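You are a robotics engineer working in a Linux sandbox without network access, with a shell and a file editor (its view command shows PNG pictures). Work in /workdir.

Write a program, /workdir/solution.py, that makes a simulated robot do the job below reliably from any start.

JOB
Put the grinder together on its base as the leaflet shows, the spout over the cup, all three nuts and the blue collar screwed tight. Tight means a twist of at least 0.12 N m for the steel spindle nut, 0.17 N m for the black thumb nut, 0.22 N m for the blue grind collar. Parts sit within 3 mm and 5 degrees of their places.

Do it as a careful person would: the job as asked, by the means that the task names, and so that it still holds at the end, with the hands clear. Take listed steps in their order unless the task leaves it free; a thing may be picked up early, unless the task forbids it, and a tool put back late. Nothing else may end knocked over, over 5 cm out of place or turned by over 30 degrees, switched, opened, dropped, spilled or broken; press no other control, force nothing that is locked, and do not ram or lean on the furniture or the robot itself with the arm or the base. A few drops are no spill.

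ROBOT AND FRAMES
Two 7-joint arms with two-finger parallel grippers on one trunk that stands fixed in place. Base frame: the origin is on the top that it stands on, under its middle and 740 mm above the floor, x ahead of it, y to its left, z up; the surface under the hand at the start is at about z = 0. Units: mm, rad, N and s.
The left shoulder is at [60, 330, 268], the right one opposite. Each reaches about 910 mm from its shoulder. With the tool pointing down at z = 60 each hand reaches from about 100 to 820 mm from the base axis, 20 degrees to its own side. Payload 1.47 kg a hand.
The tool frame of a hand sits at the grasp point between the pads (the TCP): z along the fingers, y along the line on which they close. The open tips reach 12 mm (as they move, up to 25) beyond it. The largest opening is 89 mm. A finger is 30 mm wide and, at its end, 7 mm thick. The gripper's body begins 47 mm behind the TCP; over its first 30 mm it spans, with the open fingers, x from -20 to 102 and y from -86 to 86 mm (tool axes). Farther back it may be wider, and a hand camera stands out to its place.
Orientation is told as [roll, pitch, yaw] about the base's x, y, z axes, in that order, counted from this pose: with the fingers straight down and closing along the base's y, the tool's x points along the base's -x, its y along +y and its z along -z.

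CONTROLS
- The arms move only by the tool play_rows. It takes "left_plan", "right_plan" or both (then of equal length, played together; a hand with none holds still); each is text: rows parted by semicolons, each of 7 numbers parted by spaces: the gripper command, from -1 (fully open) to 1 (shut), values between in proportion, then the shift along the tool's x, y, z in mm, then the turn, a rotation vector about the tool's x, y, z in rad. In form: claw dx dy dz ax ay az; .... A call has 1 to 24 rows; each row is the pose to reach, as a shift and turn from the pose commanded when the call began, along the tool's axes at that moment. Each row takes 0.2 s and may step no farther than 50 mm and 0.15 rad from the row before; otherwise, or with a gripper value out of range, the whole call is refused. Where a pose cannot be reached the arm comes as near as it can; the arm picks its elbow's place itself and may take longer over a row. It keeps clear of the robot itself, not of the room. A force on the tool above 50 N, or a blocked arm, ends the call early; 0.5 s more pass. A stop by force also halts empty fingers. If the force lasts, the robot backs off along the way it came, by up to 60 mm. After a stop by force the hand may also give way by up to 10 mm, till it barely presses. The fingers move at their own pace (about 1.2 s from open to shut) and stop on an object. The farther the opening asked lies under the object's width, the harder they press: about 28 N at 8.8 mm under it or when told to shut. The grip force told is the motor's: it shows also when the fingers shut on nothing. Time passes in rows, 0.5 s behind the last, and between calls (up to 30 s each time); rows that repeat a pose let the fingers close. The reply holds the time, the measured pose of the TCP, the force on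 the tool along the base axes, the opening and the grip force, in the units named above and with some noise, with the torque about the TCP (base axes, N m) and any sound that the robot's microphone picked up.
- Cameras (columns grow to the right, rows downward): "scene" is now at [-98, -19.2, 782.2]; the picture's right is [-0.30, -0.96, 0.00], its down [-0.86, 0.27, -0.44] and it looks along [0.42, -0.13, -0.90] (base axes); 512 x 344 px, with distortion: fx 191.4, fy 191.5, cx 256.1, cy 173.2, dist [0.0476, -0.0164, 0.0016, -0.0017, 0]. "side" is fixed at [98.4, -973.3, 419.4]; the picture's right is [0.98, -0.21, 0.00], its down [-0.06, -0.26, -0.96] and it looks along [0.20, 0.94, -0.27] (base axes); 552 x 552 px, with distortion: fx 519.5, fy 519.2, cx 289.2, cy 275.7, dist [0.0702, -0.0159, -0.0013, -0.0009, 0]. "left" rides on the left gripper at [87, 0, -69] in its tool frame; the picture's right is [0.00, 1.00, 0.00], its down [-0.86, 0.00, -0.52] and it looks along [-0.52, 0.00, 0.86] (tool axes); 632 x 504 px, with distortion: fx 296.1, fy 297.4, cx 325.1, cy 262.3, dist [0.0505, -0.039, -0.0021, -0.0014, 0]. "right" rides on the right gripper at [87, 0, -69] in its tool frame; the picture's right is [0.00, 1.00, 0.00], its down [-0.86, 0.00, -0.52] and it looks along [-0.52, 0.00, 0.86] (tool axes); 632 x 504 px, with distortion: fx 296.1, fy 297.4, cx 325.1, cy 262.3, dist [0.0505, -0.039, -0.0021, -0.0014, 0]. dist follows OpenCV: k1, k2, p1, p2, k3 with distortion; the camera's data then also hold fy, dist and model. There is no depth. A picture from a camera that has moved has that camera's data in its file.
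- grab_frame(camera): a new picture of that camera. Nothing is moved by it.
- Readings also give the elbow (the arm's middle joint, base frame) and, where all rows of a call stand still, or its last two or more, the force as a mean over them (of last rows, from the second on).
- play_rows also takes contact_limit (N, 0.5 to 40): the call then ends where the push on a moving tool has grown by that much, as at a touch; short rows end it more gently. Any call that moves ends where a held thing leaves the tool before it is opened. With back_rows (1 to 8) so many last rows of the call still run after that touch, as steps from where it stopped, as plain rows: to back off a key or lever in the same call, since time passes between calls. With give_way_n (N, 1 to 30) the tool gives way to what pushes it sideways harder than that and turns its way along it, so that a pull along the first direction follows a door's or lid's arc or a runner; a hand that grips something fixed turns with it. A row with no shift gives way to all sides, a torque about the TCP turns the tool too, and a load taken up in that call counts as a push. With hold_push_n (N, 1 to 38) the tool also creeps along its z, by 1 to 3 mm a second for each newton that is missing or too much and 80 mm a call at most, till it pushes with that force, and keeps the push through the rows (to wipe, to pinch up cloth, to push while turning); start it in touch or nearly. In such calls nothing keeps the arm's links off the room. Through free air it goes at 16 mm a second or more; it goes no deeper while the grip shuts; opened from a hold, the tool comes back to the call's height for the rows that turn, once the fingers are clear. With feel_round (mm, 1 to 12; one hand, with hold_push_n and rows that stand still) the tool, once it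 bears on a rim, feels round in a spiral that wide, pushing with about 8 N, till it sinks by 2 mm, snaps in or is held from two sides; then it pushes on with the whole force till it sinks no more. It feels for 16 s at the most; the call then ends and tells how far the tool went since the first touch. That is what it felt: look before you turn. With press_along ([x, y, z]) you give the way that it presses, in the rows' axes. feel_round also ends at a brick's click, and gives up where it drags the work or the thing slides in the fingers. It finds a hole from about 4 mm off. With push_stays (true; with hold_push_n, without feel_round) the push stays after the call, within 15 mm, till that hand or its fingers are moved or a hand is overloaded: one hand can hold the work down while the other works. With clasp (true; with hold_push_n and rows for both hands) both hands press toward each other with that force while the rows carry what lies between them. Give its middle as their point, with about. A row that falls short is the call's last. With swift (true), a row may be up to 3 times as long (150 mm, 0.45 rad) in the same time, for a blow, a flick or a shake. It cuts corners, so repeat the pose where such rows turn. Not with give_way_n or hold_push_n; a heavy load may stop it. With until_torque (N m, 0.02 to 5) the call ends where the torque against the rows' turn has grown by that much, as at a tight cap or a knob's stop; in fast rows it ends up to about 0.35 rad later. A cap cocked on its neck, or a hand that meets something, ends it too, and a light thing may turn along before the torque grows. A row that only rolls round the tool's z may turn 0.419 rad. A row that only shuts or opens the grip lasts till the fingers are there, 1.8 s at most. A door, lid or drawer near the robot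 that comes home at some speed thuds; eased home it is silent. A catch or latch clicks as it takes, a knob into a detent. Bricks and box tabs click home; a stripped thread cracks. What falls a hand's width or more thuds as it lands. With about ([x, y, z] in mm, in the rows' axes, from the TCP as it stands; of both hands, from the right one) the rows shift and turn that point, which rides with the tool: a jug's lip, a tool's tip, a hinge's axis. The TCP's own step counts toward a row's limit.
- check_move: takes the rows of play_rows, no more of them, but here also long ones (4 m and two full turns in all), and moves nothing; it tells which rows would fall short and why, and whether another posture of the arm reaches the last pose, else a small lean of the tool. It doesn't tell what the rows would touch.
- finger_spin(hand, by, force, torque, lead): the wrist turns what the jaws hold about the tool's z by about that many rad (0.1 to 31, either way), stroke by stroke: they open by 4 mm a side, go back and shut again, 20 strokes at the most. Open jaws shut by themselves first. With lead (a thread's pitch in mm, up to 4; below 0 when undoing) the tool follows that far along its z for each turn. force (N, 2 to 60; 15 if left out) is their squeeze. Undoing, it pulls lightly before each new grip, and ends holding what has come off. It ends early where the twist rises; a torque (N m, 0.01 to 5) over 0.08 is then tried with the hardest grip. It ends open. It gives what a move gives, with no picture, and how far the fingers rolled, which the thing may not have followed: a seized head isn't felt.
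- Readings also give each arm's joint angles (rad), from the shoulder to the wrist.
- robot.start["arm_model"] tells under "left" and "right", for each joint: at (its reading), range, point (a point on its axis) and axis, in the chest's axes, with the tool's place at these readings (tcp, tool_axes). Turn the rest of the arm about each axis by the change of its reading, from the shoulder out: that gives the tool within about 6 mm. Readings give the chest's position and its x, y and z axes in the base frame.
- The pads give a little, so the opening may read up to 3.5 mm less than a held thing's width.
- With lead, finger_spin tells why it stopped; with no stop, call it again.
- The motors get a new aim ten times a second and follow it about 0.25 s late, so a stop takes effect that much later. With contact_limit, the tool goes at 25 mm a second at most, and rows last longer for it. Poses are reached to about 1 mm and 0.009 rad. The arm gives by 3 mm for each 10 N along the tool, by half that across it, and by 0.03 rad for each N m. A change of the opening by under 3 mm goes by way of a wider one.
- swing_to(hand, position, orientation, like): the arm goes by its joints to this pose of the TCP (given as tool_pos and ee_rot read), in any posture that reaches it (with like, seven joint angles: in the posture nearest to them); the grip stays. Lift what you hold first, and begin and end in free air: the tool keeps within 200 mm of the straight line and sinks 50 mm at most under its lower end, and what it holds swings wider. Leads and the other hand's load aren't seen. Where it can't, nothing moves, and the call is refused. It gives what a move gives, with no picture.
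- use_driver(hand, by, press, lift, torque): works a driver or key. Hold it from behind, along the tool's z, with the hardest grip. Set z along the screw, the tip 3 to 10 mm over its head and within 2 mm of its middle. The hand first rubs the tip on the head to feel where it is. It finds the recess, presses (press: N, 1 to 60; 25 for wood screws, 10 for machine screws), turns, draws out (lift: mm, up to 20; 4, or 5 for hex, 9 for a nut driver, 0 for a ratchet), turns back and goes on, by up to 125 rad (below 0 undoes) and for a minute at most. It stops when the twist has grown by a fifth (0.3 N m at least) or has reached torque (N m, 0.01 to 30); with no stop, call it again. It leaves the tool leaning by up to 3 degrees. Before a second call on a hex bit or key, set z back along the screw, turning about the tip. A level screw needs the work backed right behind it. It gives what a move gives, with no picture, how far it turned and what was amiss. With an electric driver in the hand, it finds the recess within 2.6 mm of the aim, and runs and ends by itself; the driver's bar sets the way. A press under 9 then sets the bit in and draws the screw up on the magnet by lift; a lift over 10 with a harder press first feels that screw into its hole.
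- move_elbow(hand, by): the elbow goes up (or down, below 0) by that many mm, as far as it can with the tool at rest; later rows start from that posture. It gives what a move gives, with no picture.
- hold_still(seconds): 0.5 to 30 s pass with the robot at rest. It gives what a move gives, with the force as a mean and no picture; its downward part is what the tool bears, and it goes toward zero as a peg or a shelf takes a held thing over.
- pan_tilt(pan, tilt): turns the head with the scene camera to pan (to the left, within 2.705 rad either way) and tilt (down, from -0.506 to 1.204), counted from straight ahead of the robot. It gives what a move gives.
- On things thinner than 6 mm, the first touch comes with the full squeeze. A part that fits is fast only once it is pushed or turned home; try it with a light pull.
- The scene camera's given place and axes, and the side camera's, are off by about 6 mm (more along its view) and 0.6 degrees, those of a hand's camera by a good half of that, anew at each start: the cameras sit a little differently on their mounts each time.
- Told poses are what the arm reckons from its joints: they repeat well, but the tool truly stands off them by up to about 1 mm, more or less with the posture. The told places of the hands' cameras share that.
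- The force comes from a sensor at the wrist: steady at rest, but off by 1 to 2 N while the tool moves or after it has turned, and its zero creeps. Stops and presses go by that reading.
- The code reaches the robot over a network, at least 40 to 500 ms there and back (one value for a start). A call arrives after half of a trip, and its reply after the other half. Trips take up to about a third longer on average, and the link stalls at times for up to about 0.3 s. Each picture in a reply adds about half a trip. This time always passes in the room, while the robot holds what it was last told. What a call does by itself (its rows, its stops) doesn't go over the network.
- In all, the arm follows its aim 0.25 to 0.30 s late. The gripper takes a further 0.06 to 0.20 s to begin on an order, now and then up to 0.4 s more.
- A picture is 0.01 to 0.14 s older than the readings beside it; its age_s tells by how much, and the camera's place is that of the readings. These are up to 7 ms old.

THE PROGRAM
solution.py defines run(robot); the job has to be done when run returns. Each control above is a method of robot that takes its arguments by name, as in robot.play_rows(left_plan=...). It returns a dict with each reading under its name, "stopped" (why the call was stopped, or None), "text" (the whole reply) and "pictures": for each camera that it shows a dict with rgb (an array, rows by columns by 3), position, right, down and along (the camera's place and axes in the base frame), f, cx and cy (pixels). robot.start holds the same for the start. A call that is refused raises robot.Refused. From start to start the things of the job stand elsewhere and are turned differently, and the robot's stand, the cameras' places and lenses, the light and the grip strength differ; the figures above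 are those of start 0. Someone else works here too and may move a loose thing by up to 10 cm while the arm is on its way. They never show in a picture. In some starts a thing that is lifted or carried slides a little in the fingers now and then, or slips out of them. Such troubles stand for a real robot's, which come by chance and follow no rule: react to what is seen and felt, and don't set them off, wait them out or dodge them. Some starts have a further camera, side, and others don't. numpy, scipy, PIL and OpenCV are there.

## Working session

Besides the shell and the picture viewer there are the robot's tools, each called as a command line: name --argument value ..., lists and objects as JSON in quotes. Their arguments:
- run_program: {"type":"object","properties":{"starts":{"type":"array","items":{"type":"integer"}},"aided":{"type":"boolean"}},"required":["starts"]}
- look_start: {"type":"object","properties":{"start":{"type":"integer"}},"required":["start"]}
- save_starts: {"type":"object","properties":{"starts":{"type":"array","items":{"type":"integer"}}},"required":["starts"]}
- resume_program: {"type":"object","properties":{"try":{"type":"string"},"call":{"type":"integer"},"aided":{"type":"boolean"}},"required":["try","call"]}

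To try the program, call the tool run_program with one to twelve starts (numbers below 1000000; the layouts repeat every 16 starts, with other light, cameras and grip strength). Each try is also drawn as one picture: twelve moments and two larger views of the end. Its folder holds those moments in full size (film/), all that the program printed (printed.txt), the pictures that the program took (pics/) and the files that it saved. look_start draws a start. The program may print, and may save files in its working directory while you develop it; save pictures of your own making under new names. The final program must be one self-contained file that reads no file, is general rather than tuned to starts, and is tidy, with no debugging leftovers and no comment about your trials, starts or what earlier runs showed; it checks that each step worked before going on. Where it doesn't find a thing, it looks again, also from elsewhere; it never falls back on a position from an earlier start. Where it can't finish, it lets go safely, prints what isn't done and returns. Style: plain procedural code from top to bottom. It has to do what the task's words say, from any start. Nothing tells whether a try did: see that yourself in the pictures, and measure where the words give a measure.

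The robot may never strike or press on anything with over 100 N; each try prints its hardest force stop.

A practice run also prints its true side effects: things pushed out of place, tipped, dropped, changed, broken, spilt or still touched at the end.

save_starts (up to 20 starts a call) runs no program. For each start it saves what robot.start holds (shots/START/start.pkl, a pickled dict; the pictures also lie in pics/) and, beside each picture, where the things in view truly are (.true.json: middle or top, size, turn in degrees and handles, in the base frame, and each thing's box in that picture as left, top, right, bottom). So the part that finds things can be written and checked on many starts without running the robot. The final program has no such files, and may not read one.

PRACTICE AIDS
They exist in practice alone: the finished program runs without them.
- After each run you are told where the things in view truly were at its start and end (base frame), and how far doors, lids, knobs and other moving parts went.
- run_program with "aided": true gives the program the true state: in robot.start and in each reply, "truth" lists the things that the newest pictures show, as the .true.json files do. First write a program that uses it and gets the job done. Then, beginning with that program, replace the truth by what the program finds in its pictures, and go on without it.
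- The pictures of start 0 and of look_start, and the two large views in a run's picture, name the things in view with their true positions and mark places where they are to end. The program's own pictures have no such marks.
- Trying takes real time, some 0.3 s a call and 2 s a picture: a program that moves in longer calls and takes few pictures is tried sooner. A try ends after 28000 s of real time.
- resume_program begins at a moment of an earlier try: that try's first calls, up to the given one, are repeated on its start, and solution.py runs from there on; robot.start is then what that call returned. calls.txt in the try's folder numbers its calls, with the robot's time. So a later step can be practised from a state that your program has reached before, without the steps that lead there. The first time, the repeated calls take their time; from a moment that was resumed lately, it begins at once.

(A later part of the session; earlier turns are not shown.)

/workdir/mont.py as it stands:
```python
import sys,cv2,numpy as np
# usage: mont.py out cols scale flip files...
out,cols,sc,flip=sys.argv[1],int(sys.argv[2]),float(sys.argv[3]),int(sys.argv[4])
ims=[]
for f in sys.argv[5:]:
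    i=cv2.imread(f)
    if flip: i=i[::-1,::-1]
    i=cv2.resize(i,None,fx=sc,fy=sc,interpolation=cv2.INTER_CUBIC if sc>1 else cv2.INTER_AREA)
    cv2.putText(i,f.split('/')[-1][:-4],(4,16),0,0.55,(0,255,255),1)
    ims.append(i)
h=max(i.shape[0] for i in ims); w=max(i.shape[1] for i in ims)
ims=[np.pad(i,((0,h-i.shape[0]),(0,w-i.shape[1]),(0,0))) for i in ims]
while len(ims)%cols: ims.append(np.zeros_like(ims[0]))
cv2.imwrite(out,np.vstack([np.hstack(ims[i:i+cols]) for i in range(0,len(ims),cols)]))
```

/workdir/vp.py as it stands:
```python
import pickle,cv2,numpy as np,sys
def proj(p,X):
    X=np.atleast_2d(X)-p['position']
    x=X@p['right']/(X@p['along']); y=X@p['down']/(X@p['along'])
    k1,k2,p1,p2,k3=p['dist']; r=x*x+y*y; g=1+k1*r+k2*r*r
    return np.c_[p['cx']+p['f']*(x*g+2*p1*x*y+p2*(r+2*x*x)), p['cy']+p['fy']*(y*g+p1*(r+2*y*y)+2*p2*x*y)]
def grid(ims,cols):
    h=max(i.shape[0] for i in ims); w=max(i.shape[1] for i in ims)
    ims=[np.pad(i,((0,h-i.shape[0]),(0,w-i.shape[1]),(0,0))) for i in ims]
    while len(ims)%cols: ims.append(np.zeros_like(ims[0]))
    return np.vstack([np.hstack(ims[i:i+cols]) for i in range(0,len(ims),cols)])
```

```bash
cd /workdir; cat runs/012_start14/printed.txt | cut -c1-420 | head -50; cat runs/012_start2/calls.txt; python - <<'EOF'
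import pickle
for s in (2,4):
    for t,p in pickle.load(open(f'runs/012_start{s}/pics.pkl','rb')):
        if 'st' in p: st=p['st']; print(s,p['cam'],st['clock'],st['left_tool_pos'],st['right_tool_pos'],st['left_elbow'],st['right_elbow'],st['stopped'])
EOF
python mont.py v/a.png 3 1 0 runs/012_start3/pics/*scene.png
```

```text
0.4223298 333.0 -204.0 2.291831180523293
view t=9.4 p=[553.0, 242.4, 329.7] F=[1.9, 4.3, 3.5] T=[-0.6, 0.54, -0.17] gap=88.8 gf=0.0 :: 
view t=11.3 p=[277.3, 69.6, 329.6] F=[1.8, 3.9, 3.3] T=[-0.45, 0.47, -0.13] gap=88.8 gf=0.0 :: 
view t=15.5 p=[553.0, -241.9, 329.6] F=[-4.9, -1.8, 2.2] T=[0.41, -0.65, 0.12] gap=88.8 gf=0.1 :: 
view t=17.3 p=[278.4, -69.7, 330.1] F=[-4.2, -1.8, 2.9] T=[0.29, -0.56, -0.02] gap=88.8 gf=0.1 :: 
rt 29.21899676322937 1797988390.0308857
170 0 2.9 q [0.349, -0.325, -0.276, 2.733, 3.012, -0.724, -2.958] 26.3 every row is in reach
170 1.2 2.9 q [0.253, -0.314, -0.199, 2.73, 3.049, -0.723, -1.812] 28.5 every row is in reach
170 -1.2 2.9 q [0.297, -0.314, -0.229, 2.726, 3.033, -0.726, 2.101] 33.7 every row is in reach
140 0 2.9 q [0.332, -0.449, -0.229, 2.829, 2.993, -0.75, -2.911] 40.1 every row is in reach
140 1.2 2.9 q [0.255, -0.433, -0.175, 2.826, 3.028, -0.747, -1.765] 42.3 left hand would fall short: row 1 (row 1: the arm would meet the robot's body; short by 25.0 mm and 0.0 rad; no clear posture reaches the last pose from here; it does with the tool turned by [0.087, 0.244, 0.0] rad about the base 
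140 -1.2 2.9 q [0.321, -0.438, -0.222, 2.826, 3.0, -0.75, 2.164] 47.5 left hand would fall short: row 1 (row 1: the arm would meet the robot's body; short by 26.0 mm and 0.0 rad; no clear posture reaches the last pose from here; it does with the tool turned by [-0.087, 0.244, 0.0] rad about the base
120 0 2.9 refused it found no way there; nothing moved
120 0 -2.9 refused it found no way there; nothing moved
120 1.2 2.9 refused it found no way there; nothing moved
120 1.2 -2.9 refused it found no way there; nothing moved
120 -1.2 2.9 refused it found no way there; nothing moved
120 -1.2 -2.9 refused it found no way there; nothing moved
104 0 2.9 refused it found no way there; nothing moved
104 0 -2.9 refused it found no way there; nothing moved
104 1.2 2.9 refused it found no way there; nothing moved
104 1.2 -2.9 refused it found no way there; nothing moved
104 -1.2 2.9 refused it found no way there; nothing moved
104 -1.2 -2.9 refused it found no way there; nothing moved
-35 (197, -354) 0 left hand would fall short: row 2 (row 2: the arm would meet the other arm; short by 44.0 mm and 0.0 rad; no clear posture reaches the last pose from here; it does with the tool turned by [-0.436, 0.297, 0.0] rad about the base ax
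-35 (197, -354) 1.5 left hand would fall short: row 2 (row 2: the arm would meet the other arm; short by 44.0 mm and 0.0 rad; no clear posture reaches the last pose from here; it does with the tool turned by [-0.209, 0.157, 0.0] rad about the base ax
-35 (197, -354) -1.5 left hand would fall short: row 1, 2 (row 1: the arm would meet the other arm; short by 46.0 mm and 0.262 rad; no clear posture reaches the last pose from here)
-35 (157, -292) 0 left hand would fall short: row 1, 2 (row 1: the arm would meet the other arm; short by 112.0 mm and 0.157 rad; no clear posture reaches the last pose from here)
-35 (157, -292) 1.5 left hand would fall short: row 1, 2 (row 1: the arm would meet the other arm; short by 82.0 mm and 0.314 rad; no clear posture reaches the last pose from here; it does with the tool turned by [-0.524, -0.052, 0.0] rad about the b
-35 (157, -292) -1.5 left hand would fall short: row 1, 2 (row 1: the arm would meet the other arm; short by 118.0 mm and 0.785 rad; no clear posture reaches the last pose from here)
-35 (117, -244) 0 left hand would fall short: row 1, 2 (row 1: the arm would meet the other arm; short by 95.0 mm and 0.157 rad; no clear posture reaches the last pose from here; it does with the tool turned by [-0.401, 0.332, 0.0] rad about the ba
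-35 (117, -244) 1.5 left hand would fall short: row 1, 2 (row 1: the arm would meet the other arm; short by 102.0 mm and 0.384 rad; no clear posture reaches the last pose from here)
-35 (117, -244) -1.5 left hand would fall short: row 1, 2 (row 1: the arm would meet the other arm; short by 127.0 mm and 0.908 rad; no clear posture reaches the last pose from here)
-35 (177, -308) 0 left hand would fall short: row 1, 2 (row 1: the arm would meet the other arm; short by 108.0 mm and 0.14 rad; no clear posture reaches the last pose from here)
-35 (177, -308) 1.5 left hand would fall short: row 1, 2 (row 1: the arm would meet the other arm; short by 71.0 mm and 0.279 rad; no clear posture reaches the last pose from here; it does with the tool turned by [-0.209, 0.157, 0.0] rad about the ba
-35 (177, -308) -1.5 left hand would fall short: row 1, 2 (row 1: the arm would meet the other arm; short by 97.0 mm and 0.628 rad; no clear posture reaches the last pose from here)
-35 (110, -223) 0 left hand would fall short: row 1, 2 (row 1: the arm would meet the other arm; short by 81.0 mm and 0.157 rad; no clear posture reaches the last pose from here; it does with the tool turned by [-0.524, -0.052, 0.0] rad about the b
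-35 (110, -223) 1.5 left hand would fall short: row 1, 2 (row 1: the arm would meet the other arm; short by 94.0 mm and 0.367 rad; no clear posture reaches the last pose from here; it does with the tool turned by [-0.524, -0.017, 0.0] rad about the b
-35 (110, -223) -1.5 left hand would fall short: row 1, 2 (row 1: the arm would meet the other arm; short by 122.0 mm and 0.908 rad; no clear posture reaches the last pose from here; it does with the tool turned by [-0.524, -0.087, 0.0] rad about the 
-35 (89, -141) 0 left hand would fall short: row 1, 2 (row 1: the arm would meet the other arm; short by 53.0 mm and 0.122 rad; another posture of the arm reaches the last pose)
-35 (89, -141) 1.5 left hand would fall short: row 1, 2 (row 1: the arm would meet the other arm; short by 23.0 mm and 0.087 rad; another posture of the arm reaches the last pose)
-35 (89, -141) -1.5 left hand would fall short: row 1, 2 (row 1: the arm would meet the other arm; short by 95.0 mm and 0.803 rad; another posture of the arm reaches the last pose)
-35 (32, -178) 0 left hand would fall short: row 1, 2 (row 1: the arm would meet the other arm; short by 119.0 mm and 0.244 rad; no clear posture reaches the last pose from here; it does with the tool turned by [-0.192, -0.175, 0.0] rad about the 
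-35 (32, -178) 1.5 left hand would fall short: row 1, 2 (row 1: the arm would meet the other arm; short by 113.0 mm and 0.332 rad; no clear posture reaches the last pose from here; it does with the tool turned by [-0.209, -0.157, 0.0] rad about the 
-35 (32, -178) -1.5 left hand would fall short: row 1, 2 (row 1: the arm would meet the other arm; short by 161.0 mm and 1.134 rad; no clear posture reaches the last pose from here; it does with the tool turned by [-0.262, 0.0, 0.0] rad about the bas
-35 (63, -164) 0 left hand would fall short: row 1, 2 (row 1: the arm would meet the other arm; short by 87.0 mm and 0.175 rad; no clear posture reaches the last pose from here; it does with the tool turned by [-0.192, -0.192, 0.0] rad about the b
-35 (63, -164) 1.5 left hand would fall short: row 1, 2 (row 1: the arm would meet the other arm; short by 76.0 mm and 0.262 rad; no clear posture reaches the last pose from here; it does with the tool turned by [-0.192, -0.175, 0.0] rad about the b
-35 (63, -164) -1.5 left hand would fall short: row 1, 2 (row 1: the arm would meet the other arm; short by 130.0 mm and 0.977 rad; no clear posture reaches the last pose from here; it does with the tool turned by [-0.262, -0.017, 0.0] rad about the 
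-35 (210, -340) 0 left hand would fall short: row 2 (row 2: the arm would meet the robot's body; short by 22.0 mm and 0.0 rad; no clear posture reaches the last pose from here; it does with the tool turned by [-0.227, 0.14, 0.0] rad about the base 
-35 (210, -340) 1.5 left hand would fall short: row 2 (row 2: the arm would meet the other arm; short by 19.0 mm and 0.0 rad; no clear posture reaches the last pose from here; it does with the tool turned by [-0.262, -0.035, 0.0] rad about the base a
1 4.3 s swing_to
2 4.4 s grab_frame
3 6.7 s swing_to
4 6.8 s grab_frame
5 8.4 s swing_to
6 8.5 s grab_frame
7 10.3 s swing_to
8 10.3 s grab_frame
9 12.8 s swing_to
10 14.9 s swing_to
11 14.9 s grab_frame
12 16.6 s swing_to
13 16.6 s grab_frame
14 19.1 s swing_to
2 left 4.3 [305.7, 502.5, 329.6] [390.4, 26.0, 408.0] [-99.9, 223.0, 495.0] [110.9, -277.8, 557.2] None
2 right 6.7 [306.0, 502.3, 329.7] [430.6, -329.0, 396.8] [-99.9, 223.0, 495.0] [-11.0, -325.2, 557.0] stopped (right hand): the force on the tool passed its limit at 50 N (the readings are from after the stop); the commanded pose is now the measured one
2 left 8.4 [552.3, 241.9, 329.7] [430.8, -328.6, 397.3] [65.0, 327.9, 566.0] [-11.0, -325.2, 557.0] None
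2 left 10.3 [278.2, 69.2, 330.4] [430.5, -328.5, 397.4] [-39.2, 451.1, 522.0] [-11.0, -325.2, 557.0] None
2 right 14.9 [305.2, 502.1, 330.3] [433.5, -263.7, 329.8] [-100.0, 221.9, 494.0] [-54.9, -349.1, 541.9] None
2 right 16.6 [305.1, 502.1, 330.3] [277.9, -69.1, 329.6] [-100.0, 221.9, 494.0] [-38.2, -451.0, 522.0] None
4 left 2.7 [430.0, 390.1, 333.8] [381.7, -456.9, 406.4] [2.0, 297.1, 558.1] [33.2, -238.0, 550.1] stopped (left hand): the force on the tool passed its limit at 50 N (the readings are from after the stop); the commanded pose is now the measured one
4 right 6.4 [430.5, 389.7, 333.9] [306.3, -501.9, 329.6] [4.0, 297.0, 558.1] [-100.0, -223.1, 495.1] None
4 left 9.3 [453.7, 260.7, 329.6] [306.3, -501.9, 329.7] [-36.0, 346.0, 549.0] [-100.0, -223.1, 495.1] None
4 left 11.0 [278.1, 69.6, 329.8] [306.2, -502.0, 329.7] [-39.0, 451.1, 521.1] [-100.0, -223.1, 495.1] None
4 right 15.1 [357.9, 405.0, 319.2] [552.3, -241.7, 329.2] [-110.0, 283.9, 508.1] [65.0, -328.0, 566.0] None
4 right 16.9 [357.9, 404.9, 319.2] [277.7, -69.8, 329.8] [-109.8, 284.8, 507.9] [-39.9, -452.0, 521.0] None
```

View /workdir/runs/012_start2/film.png

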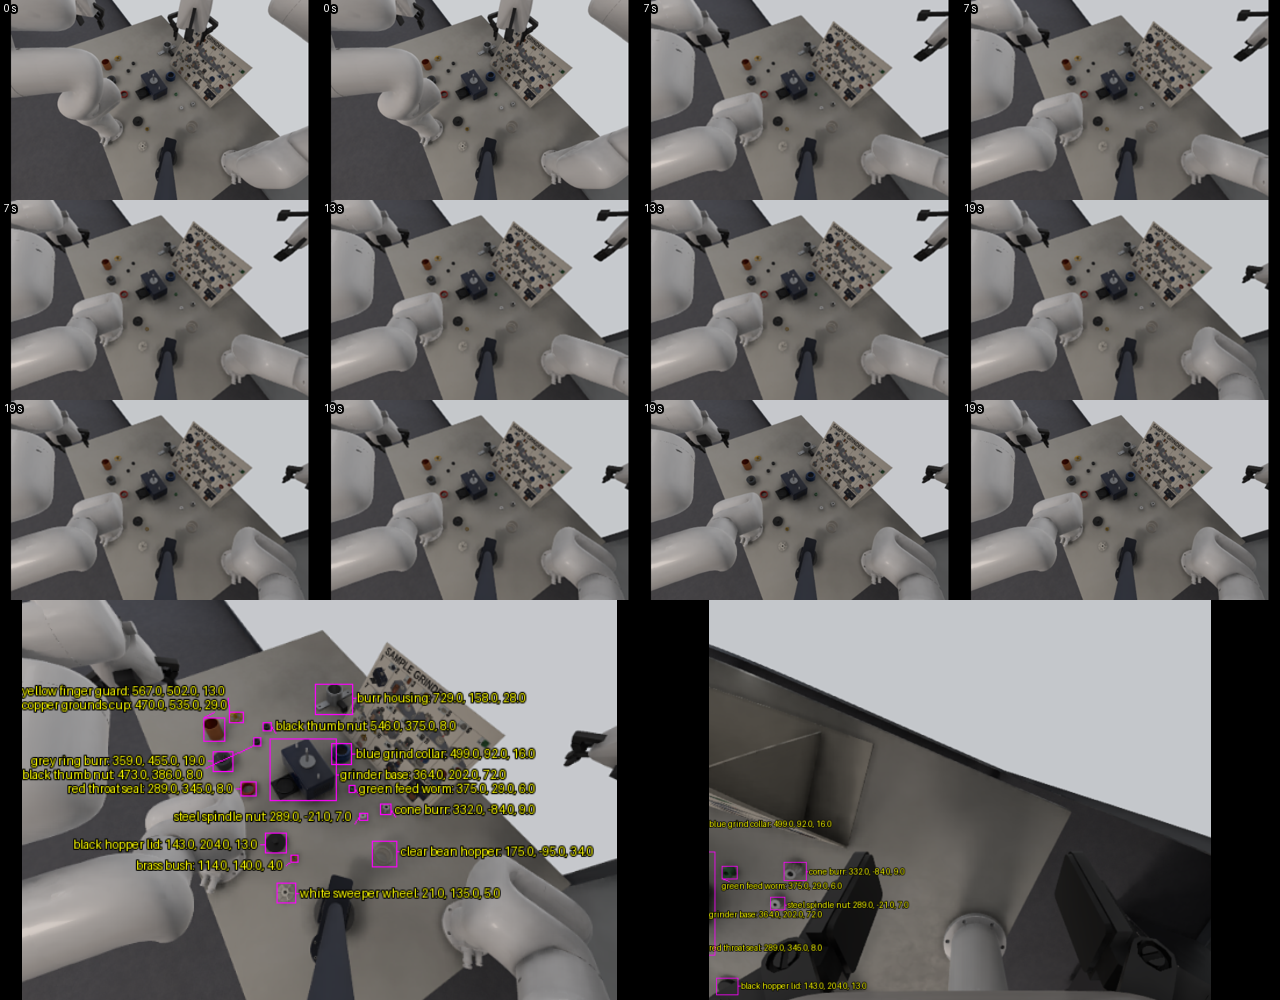

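View /workdir/v/a.png

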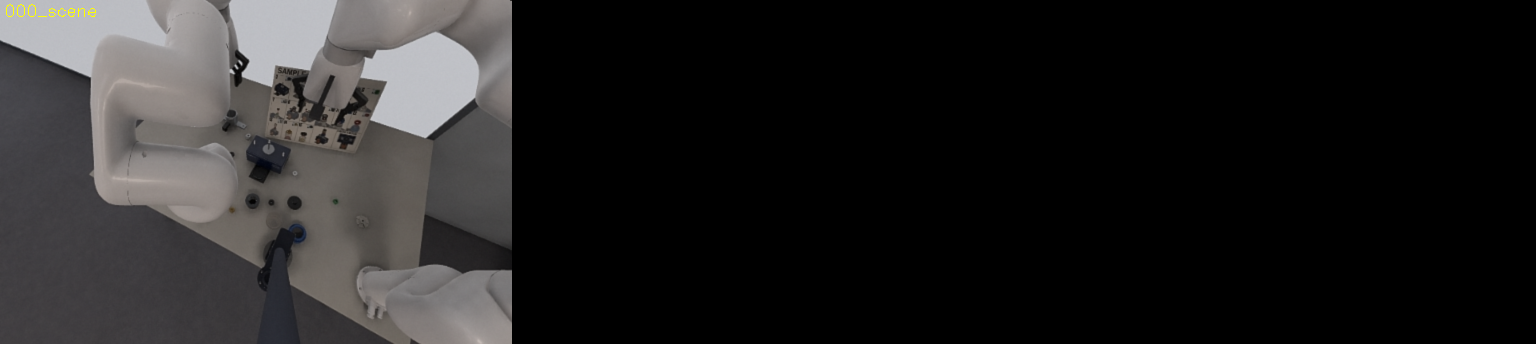

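```bash
cd /workdir; python mont.py v/a.png 3 1 0 $(ls runs/012_start14/pics/00[1-9]*.png | head -6); python mont.py v/b.png 3 1 0 $(ls runs/012_start3/pics/00[1-9]*.png | head -6); ls runs/012_start14/pics
```

```text
000_left.json
000_left.png
000_right.json
000_right.png
000_scene.json
000_scene.png
000_side.json
000_side.png
002_left.json
002_left.png
005_right.json
005_right.png
007_left.json
007_left.png
009_left.json
009_left.png
013_right.json
013_right.png
015_right.json
015_right.png
```

View /workdir/v/a.png

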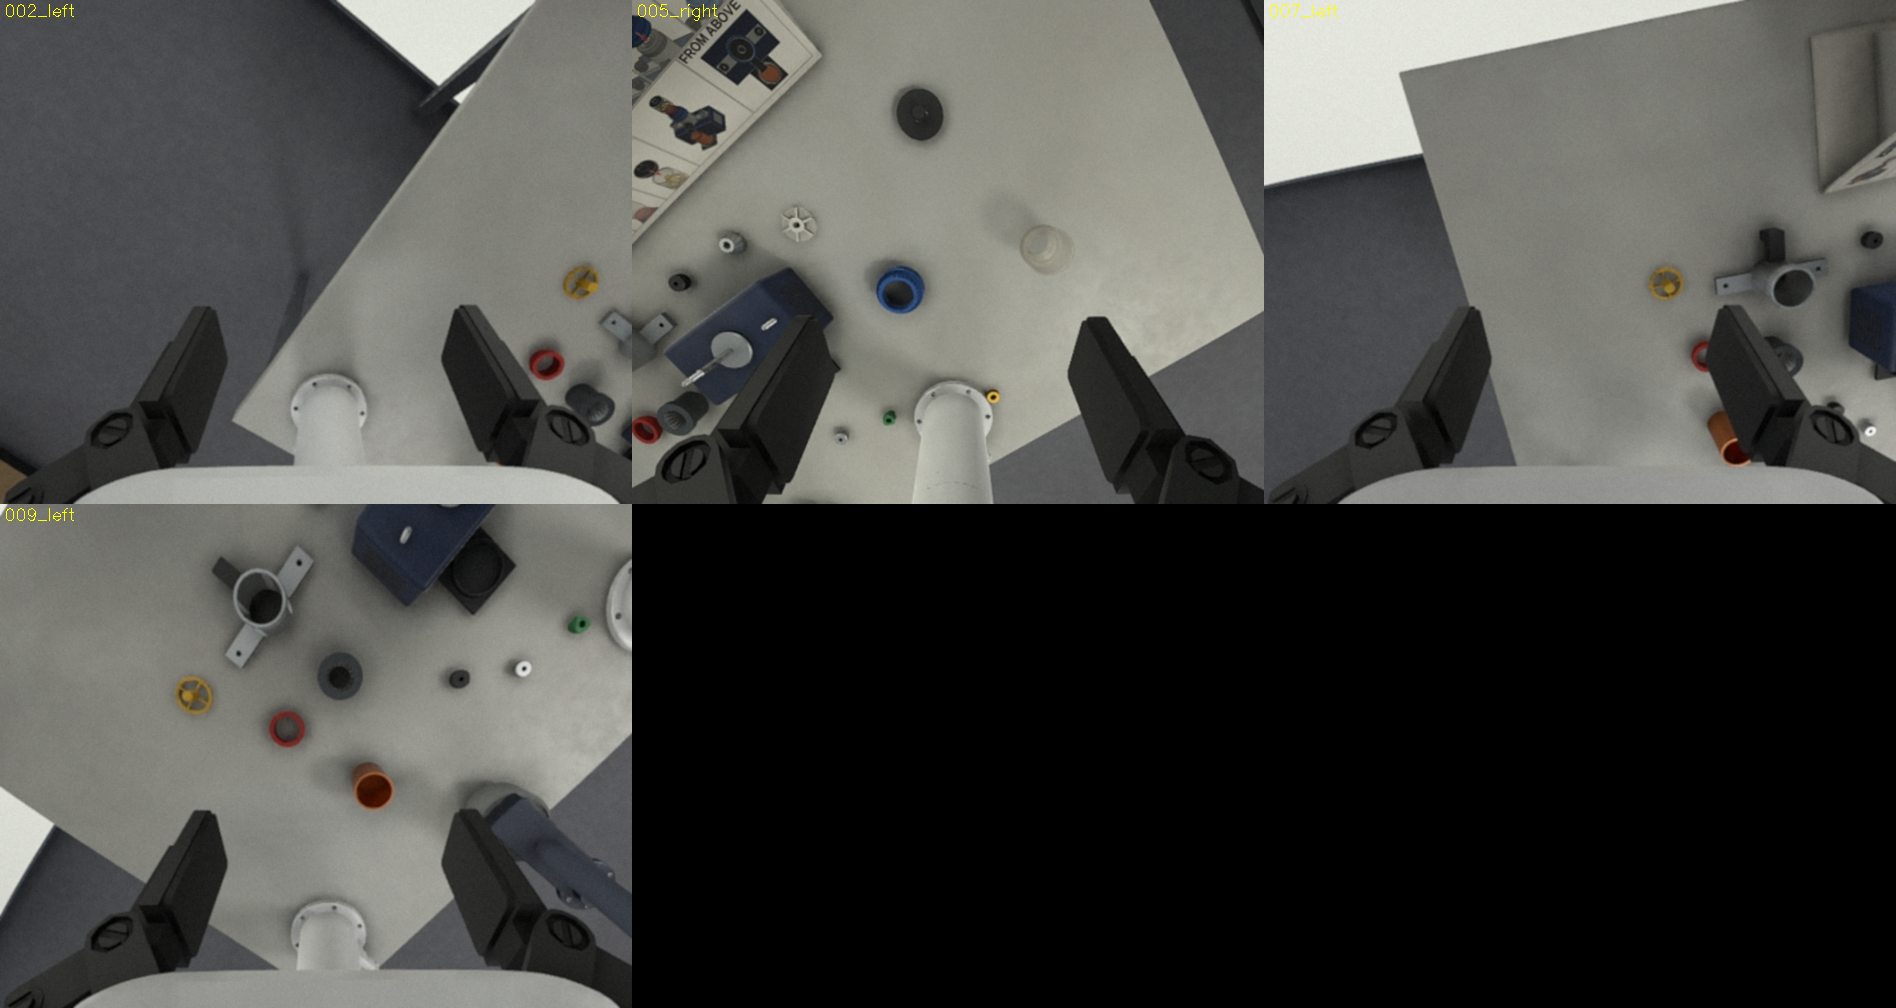

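View /workdir/v/b.png

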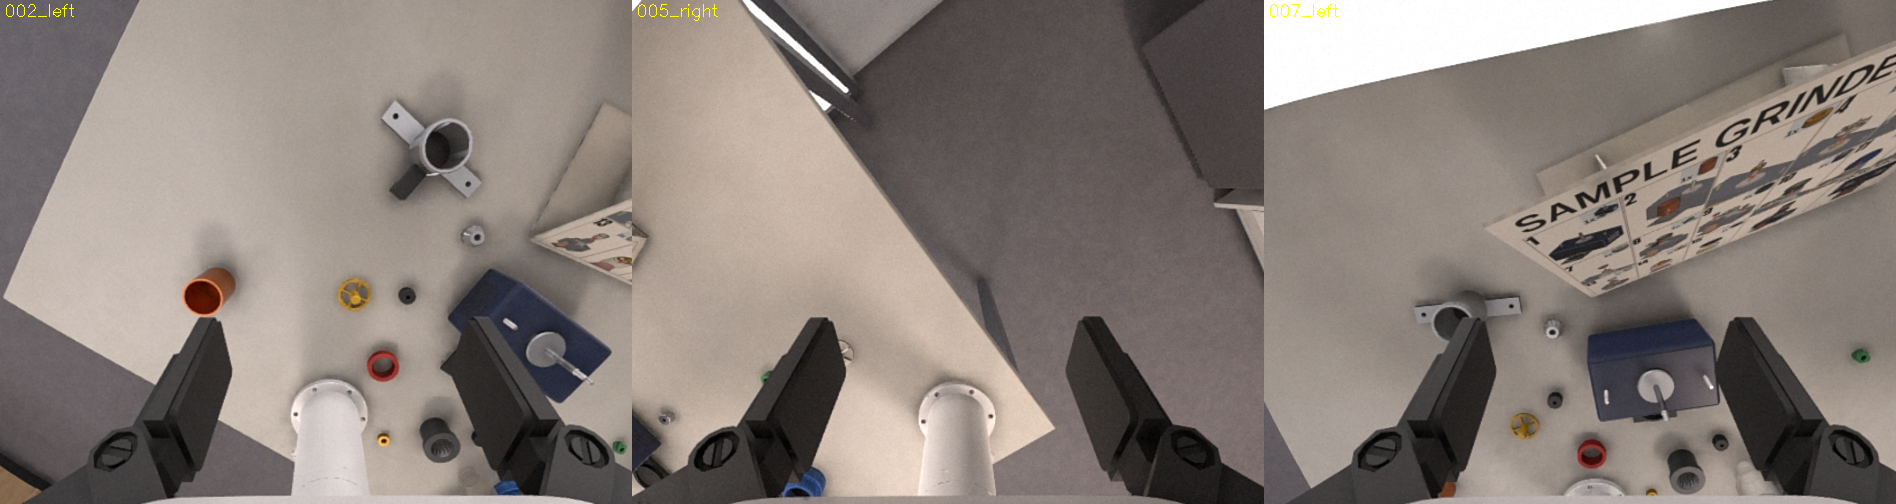

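```bash
cd /workdir; cat > sheet.py <<'EOF'
import pickle,sys,cv2,numpy as np
from vp import grid
def load(*runs):
    import glob
    out=[]
    for r in runs: out+=pickle.load(open(glob.glob(f'runs/{r}*/pics.pkl')[0],'rb'))
    return out
def sheet(P,out,cols=5,crop=(100,504,130,530),sc=1):
    ims=[]
    for t,p in P:
        im=p['rgb'][crop[0]:crop[1],crop[2]:crop[3],::-1]; im=cv2.resize((255*(im/255.)**.75).astype('uint8'),None,fx=sc,fy=sc,interpolation=cv2.INTER_CUBIC); cv2.putText(im,t,(3,14),0,.5,(0,255,255)); ims.append(im)
    cv2.imwrite(out,grid(ims,cols))
EOF
python - <<'EOF'
from sheet import *
P=load('010')
P=[(t,p) for t,p in P if t.split()[0] in('mid','shut','held','over','placed')]
print([t for t,p in P])
sheet(P[:15],'v/a.png'); sheet(P[15:],'v/b.png')
EOF
```

```text
['mid blue grind collar', 'shut blue grind collar', 'held blue grind collar', 'over collar', 'placed collar', 'mid red throat seal', 'shut red throat seal', 'held red throat seal', 'over seal', 'placed seal', 'mid clear bean hopper', 'shut clear bean hopper', 'held clear bean hopper', 'over hopper', 'placed hopper', 'mid yellow finger guard', 'shut yellow finger guard', 'held yellow finger guard', 'over guard', 'placed guard', 'mid black hopper lid', 'shut black hopper lid', 'held black hopper lid', 'over lid', 'placed lid']
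```

View /workdir/v/a.png

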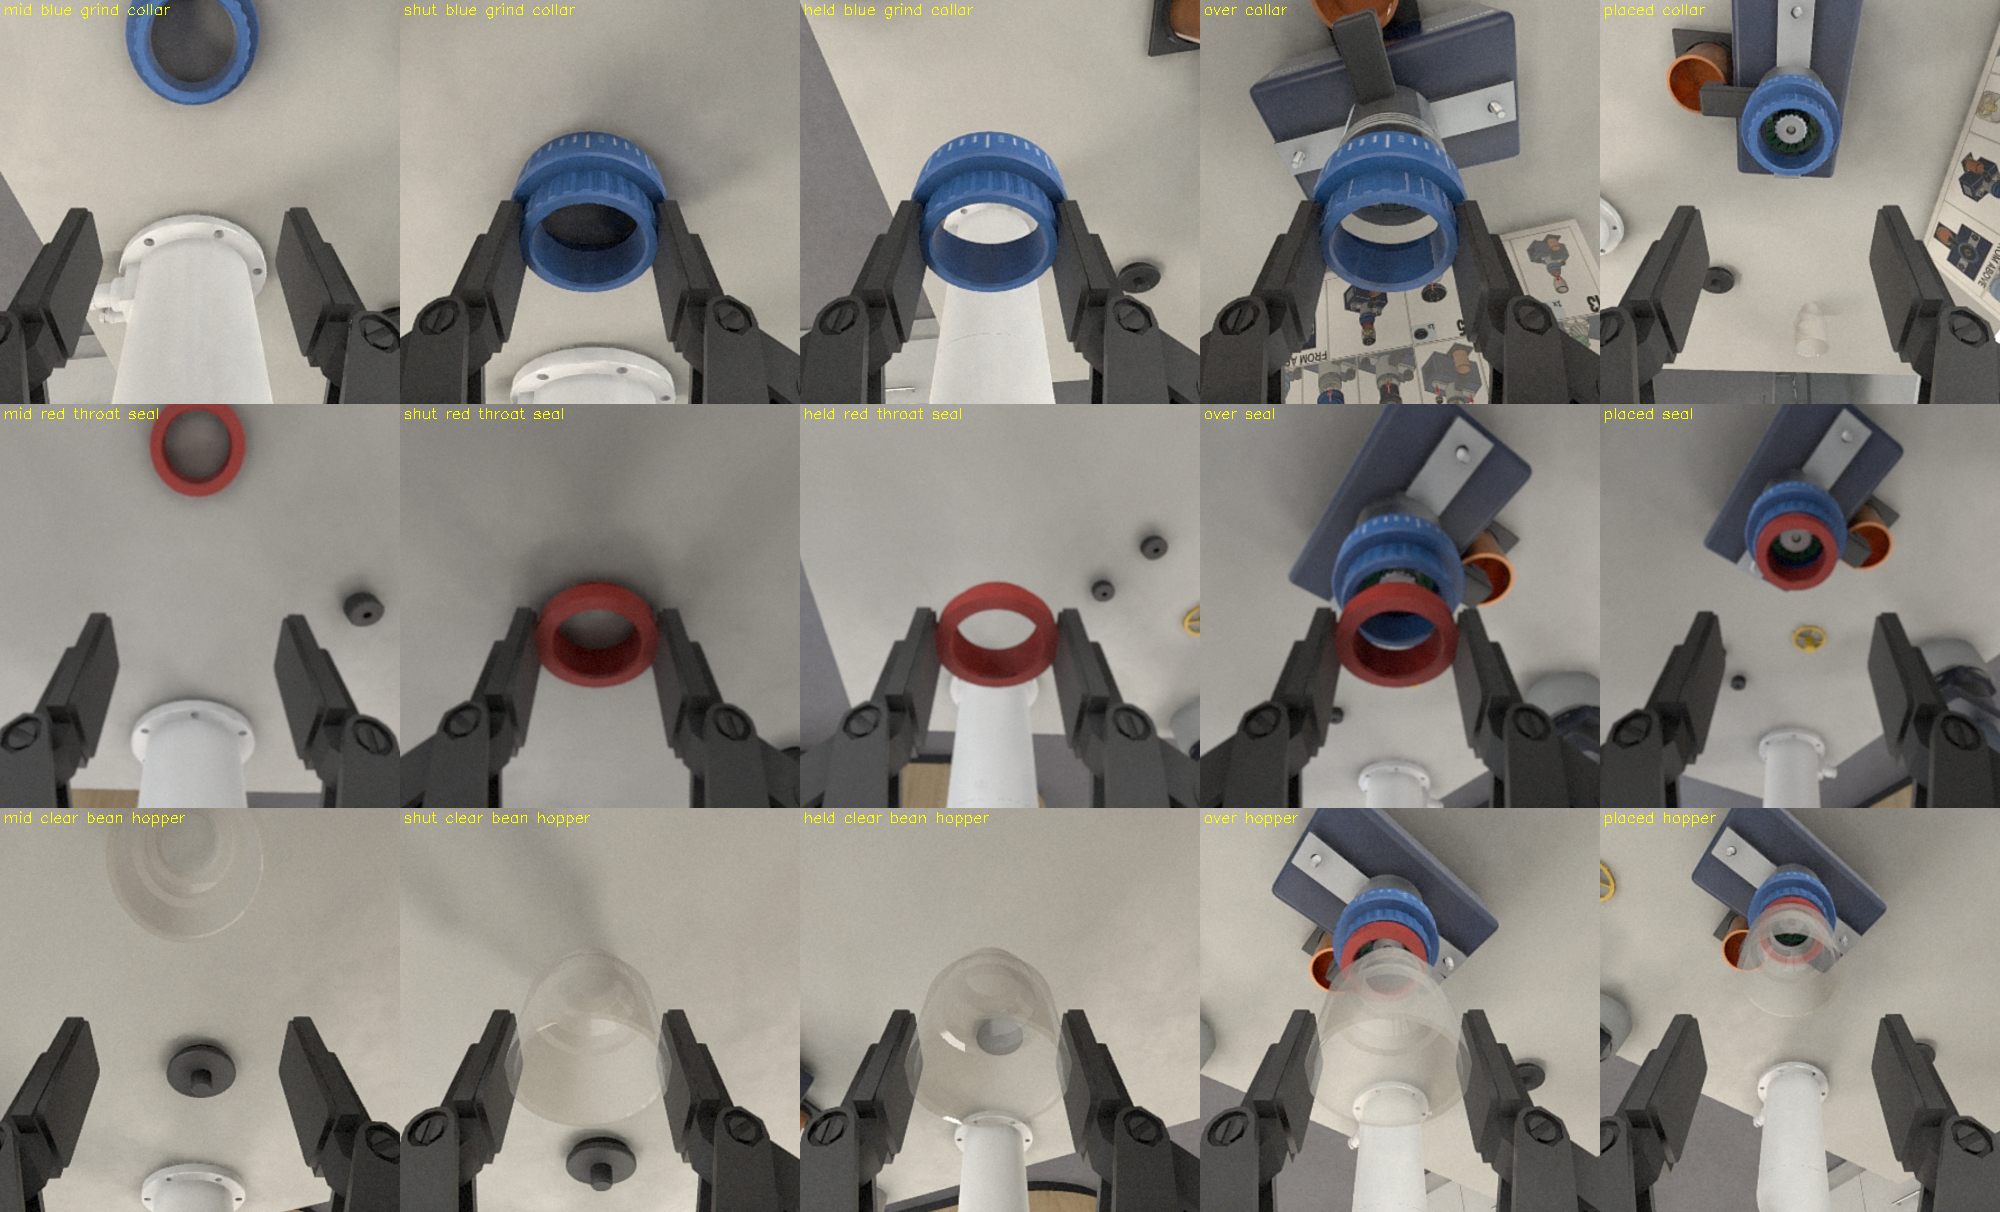

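View /workdir/v/b.png

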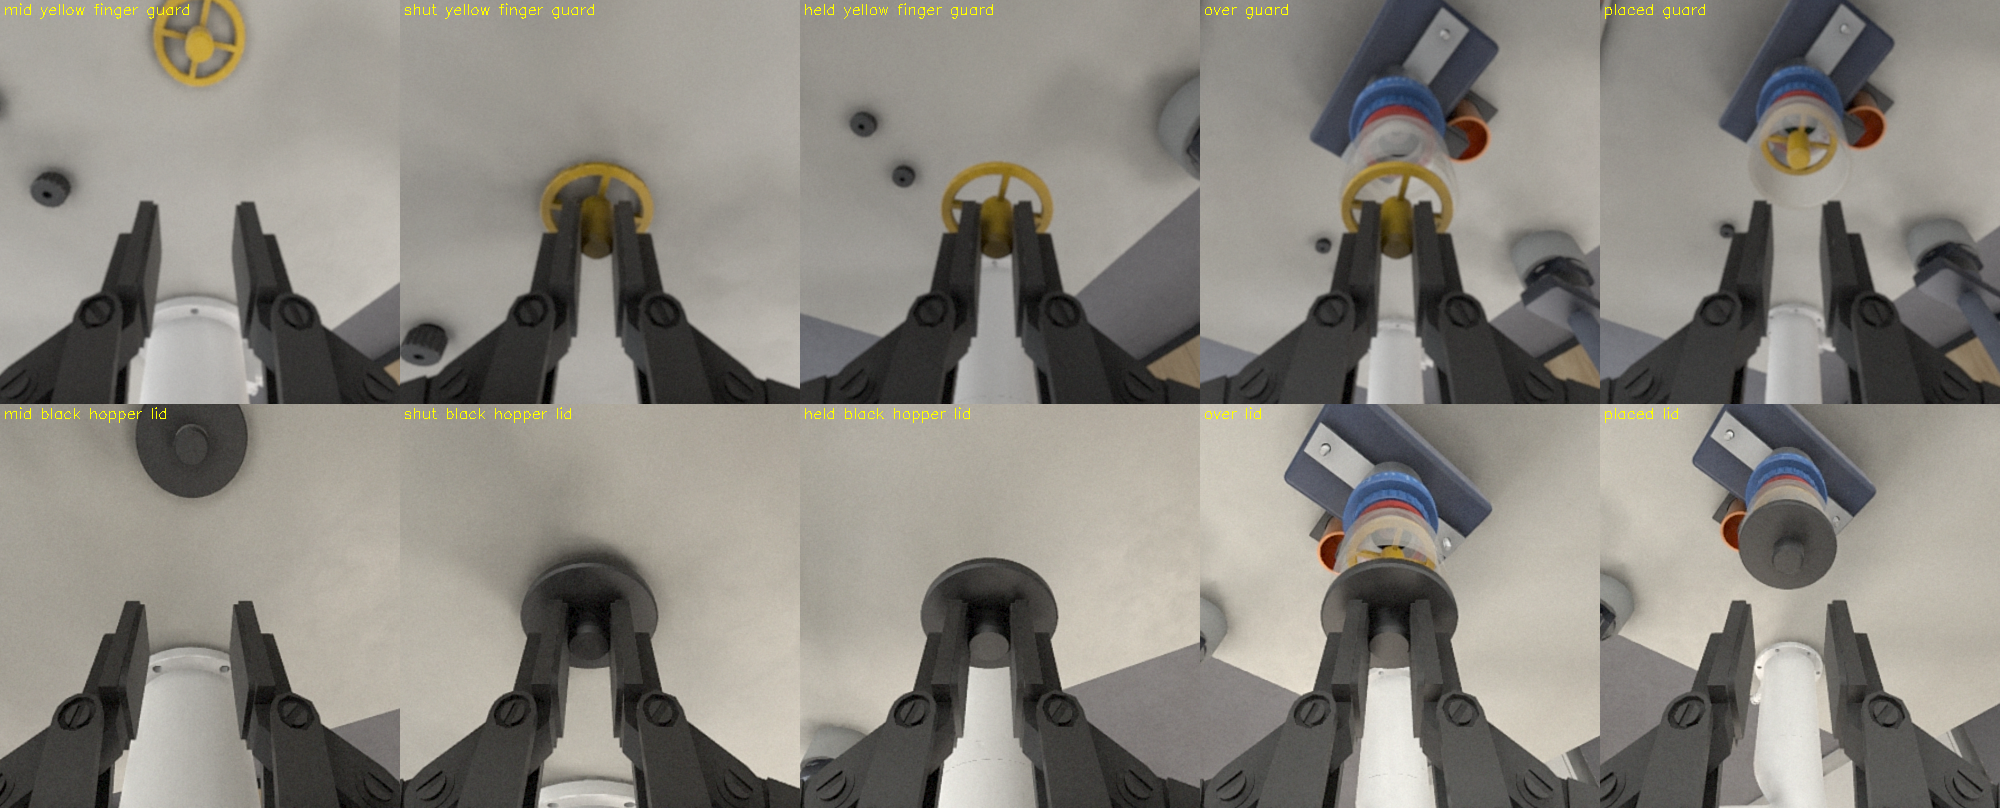

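```bash
cd /workdir; python - <<'EOF'
from sheet import *
for r in ('003','004','006','007','008','009'):
    P=load(r); print(r,[(t,p.get('cam')) if r in('007','008','009') else t for t,p in P])
P=load('006'); P=[(t,p) for t,p in P if t.split()[0] in('mid','low','held','over','placed')]
sheet(P[:15],'v/a.png',crop=(20,440,130,530)); sheet(P[15:],'v/b.png',crop=(20,440,130,530))
EOF
```

```text
003 ['leaf', 'leaf', 'leaf', 'copper grounds cup', 'copper grounds cup', 'brass bush', 'brass bush', 'white sweeper wheel', 'white sweeper wheel', 'cone burr', 'green feed worm', 'green feed worm', 'burr housing', 'burr housing', 'grey ring burr', 'grey ring burr', 'red throat seal', 'red throat seal', 'clear bean hopper', 'yellow finger guard', 'yellow finger guard', 'steel spindle nut', 'steel spindle nut', 'black thumb nut', 'black thumb nut', 'black thumb nut', 'blue grind collar', 'blue grind collar', 'base', 'base', 'base', 'base', 'base']
004 ['gap88.8', 'gap70', 'gap50', 'gap30', 'gap20', 'gap10', 'gap0', 'cal', 'cal', 'cal', 'cal', 'cal', 'cal', 'cal', 'cal', 'cal', 'cal', 'cal', 'cal', 'cal', 'cal', 'side', 'side']
006 ['cal', 'cal', 'cal', 'cal', 'cal', 'cal', 'cal', 'cal', 'hi copper grounds cup', 'mid copper grounds cup', 'low copper grounds cup', 'shut copper grounds cup', 'held copper grounds cup', 'over cup', 'placed cup', 'hi brass bush', 'mid brass bush', 'low brass bush', 'shut brass bush', 'held brass bush', 'over brass bush', 'seated brass bush', 'placed brass bush', 'hi white sweeper wheel', 'mid white sweeper wheel', 'low white sweeper wheel', 'shut white sweeper wheel', 'held white sweeper wheel', 'over white sweeper wheel', 'seated white sweeper wheel', 'placed white sweeper wheel', 'hi cone burr', 'mid cone burr', 'low cone burr', 'shut cone burr', 'held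 cone burr', 'over cone burr', 'seated cone burr', 'placed cone burr', 'hi green feed worm', 'mid green feed worm', 'low green feed worm', 'shut green feed worm', 'held green feed worm', 'over green feed worm', 'seated green feed worm', 'placed green feed worm', 'hi steel spindle nut', 'mid steel spindle nut', 'low steel spindle nut', 'shut steel spindle nut', 'held steel spindle nut', 'over nut']
007 [('nut on', 'right'), ('nut spun', 'right'), ('nut spun', 'right'), ('nut spun', 'right')]
008 [('placed steel', 'right'), ('mid housing', 'left'), ('low housing', 'left'), ('low housing', 'left'), ('shut housing', 'left'), ('held housing', 'left'), ('over housing', 'left'), ('seated housing', 'left'), ('placed housing', 'left'), ('', 'scene'), ('hi black thumb nut', 'left'), ('mid black thumb nut', 'left'), ('low black thumb nut', 'left'), ('shut black thumb nut', 'left'), ('held black thumb nut', 'left'), ('over thumb', 'left'), ('placed thumb', 'left'), ('', 'scene'), ('hi black thumb nut', 'left'), ('mid black thumb nut', 'left'), ('low black thumb nut', 'left'), ('shut black thumb nut', 'left'), ('held black thumb nut', 'left'), ('over thumb', 'left'), ('placed thumb', 'left')]
009 [('placed steel', 'right'), ('over housing', 'left'), ('placed housing', 'left'), ('', 'scene'), ('hi grey ring burr', 'left'), ('mid grey ring burr', 'left'), ('low grey ring burr', 'left'), ('shut grey ring burr', 'left'), ('held grey ring burr', 'left'), ('over ring', 'left'), ('placed ring', 'left'), ('', 'scene')]
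```

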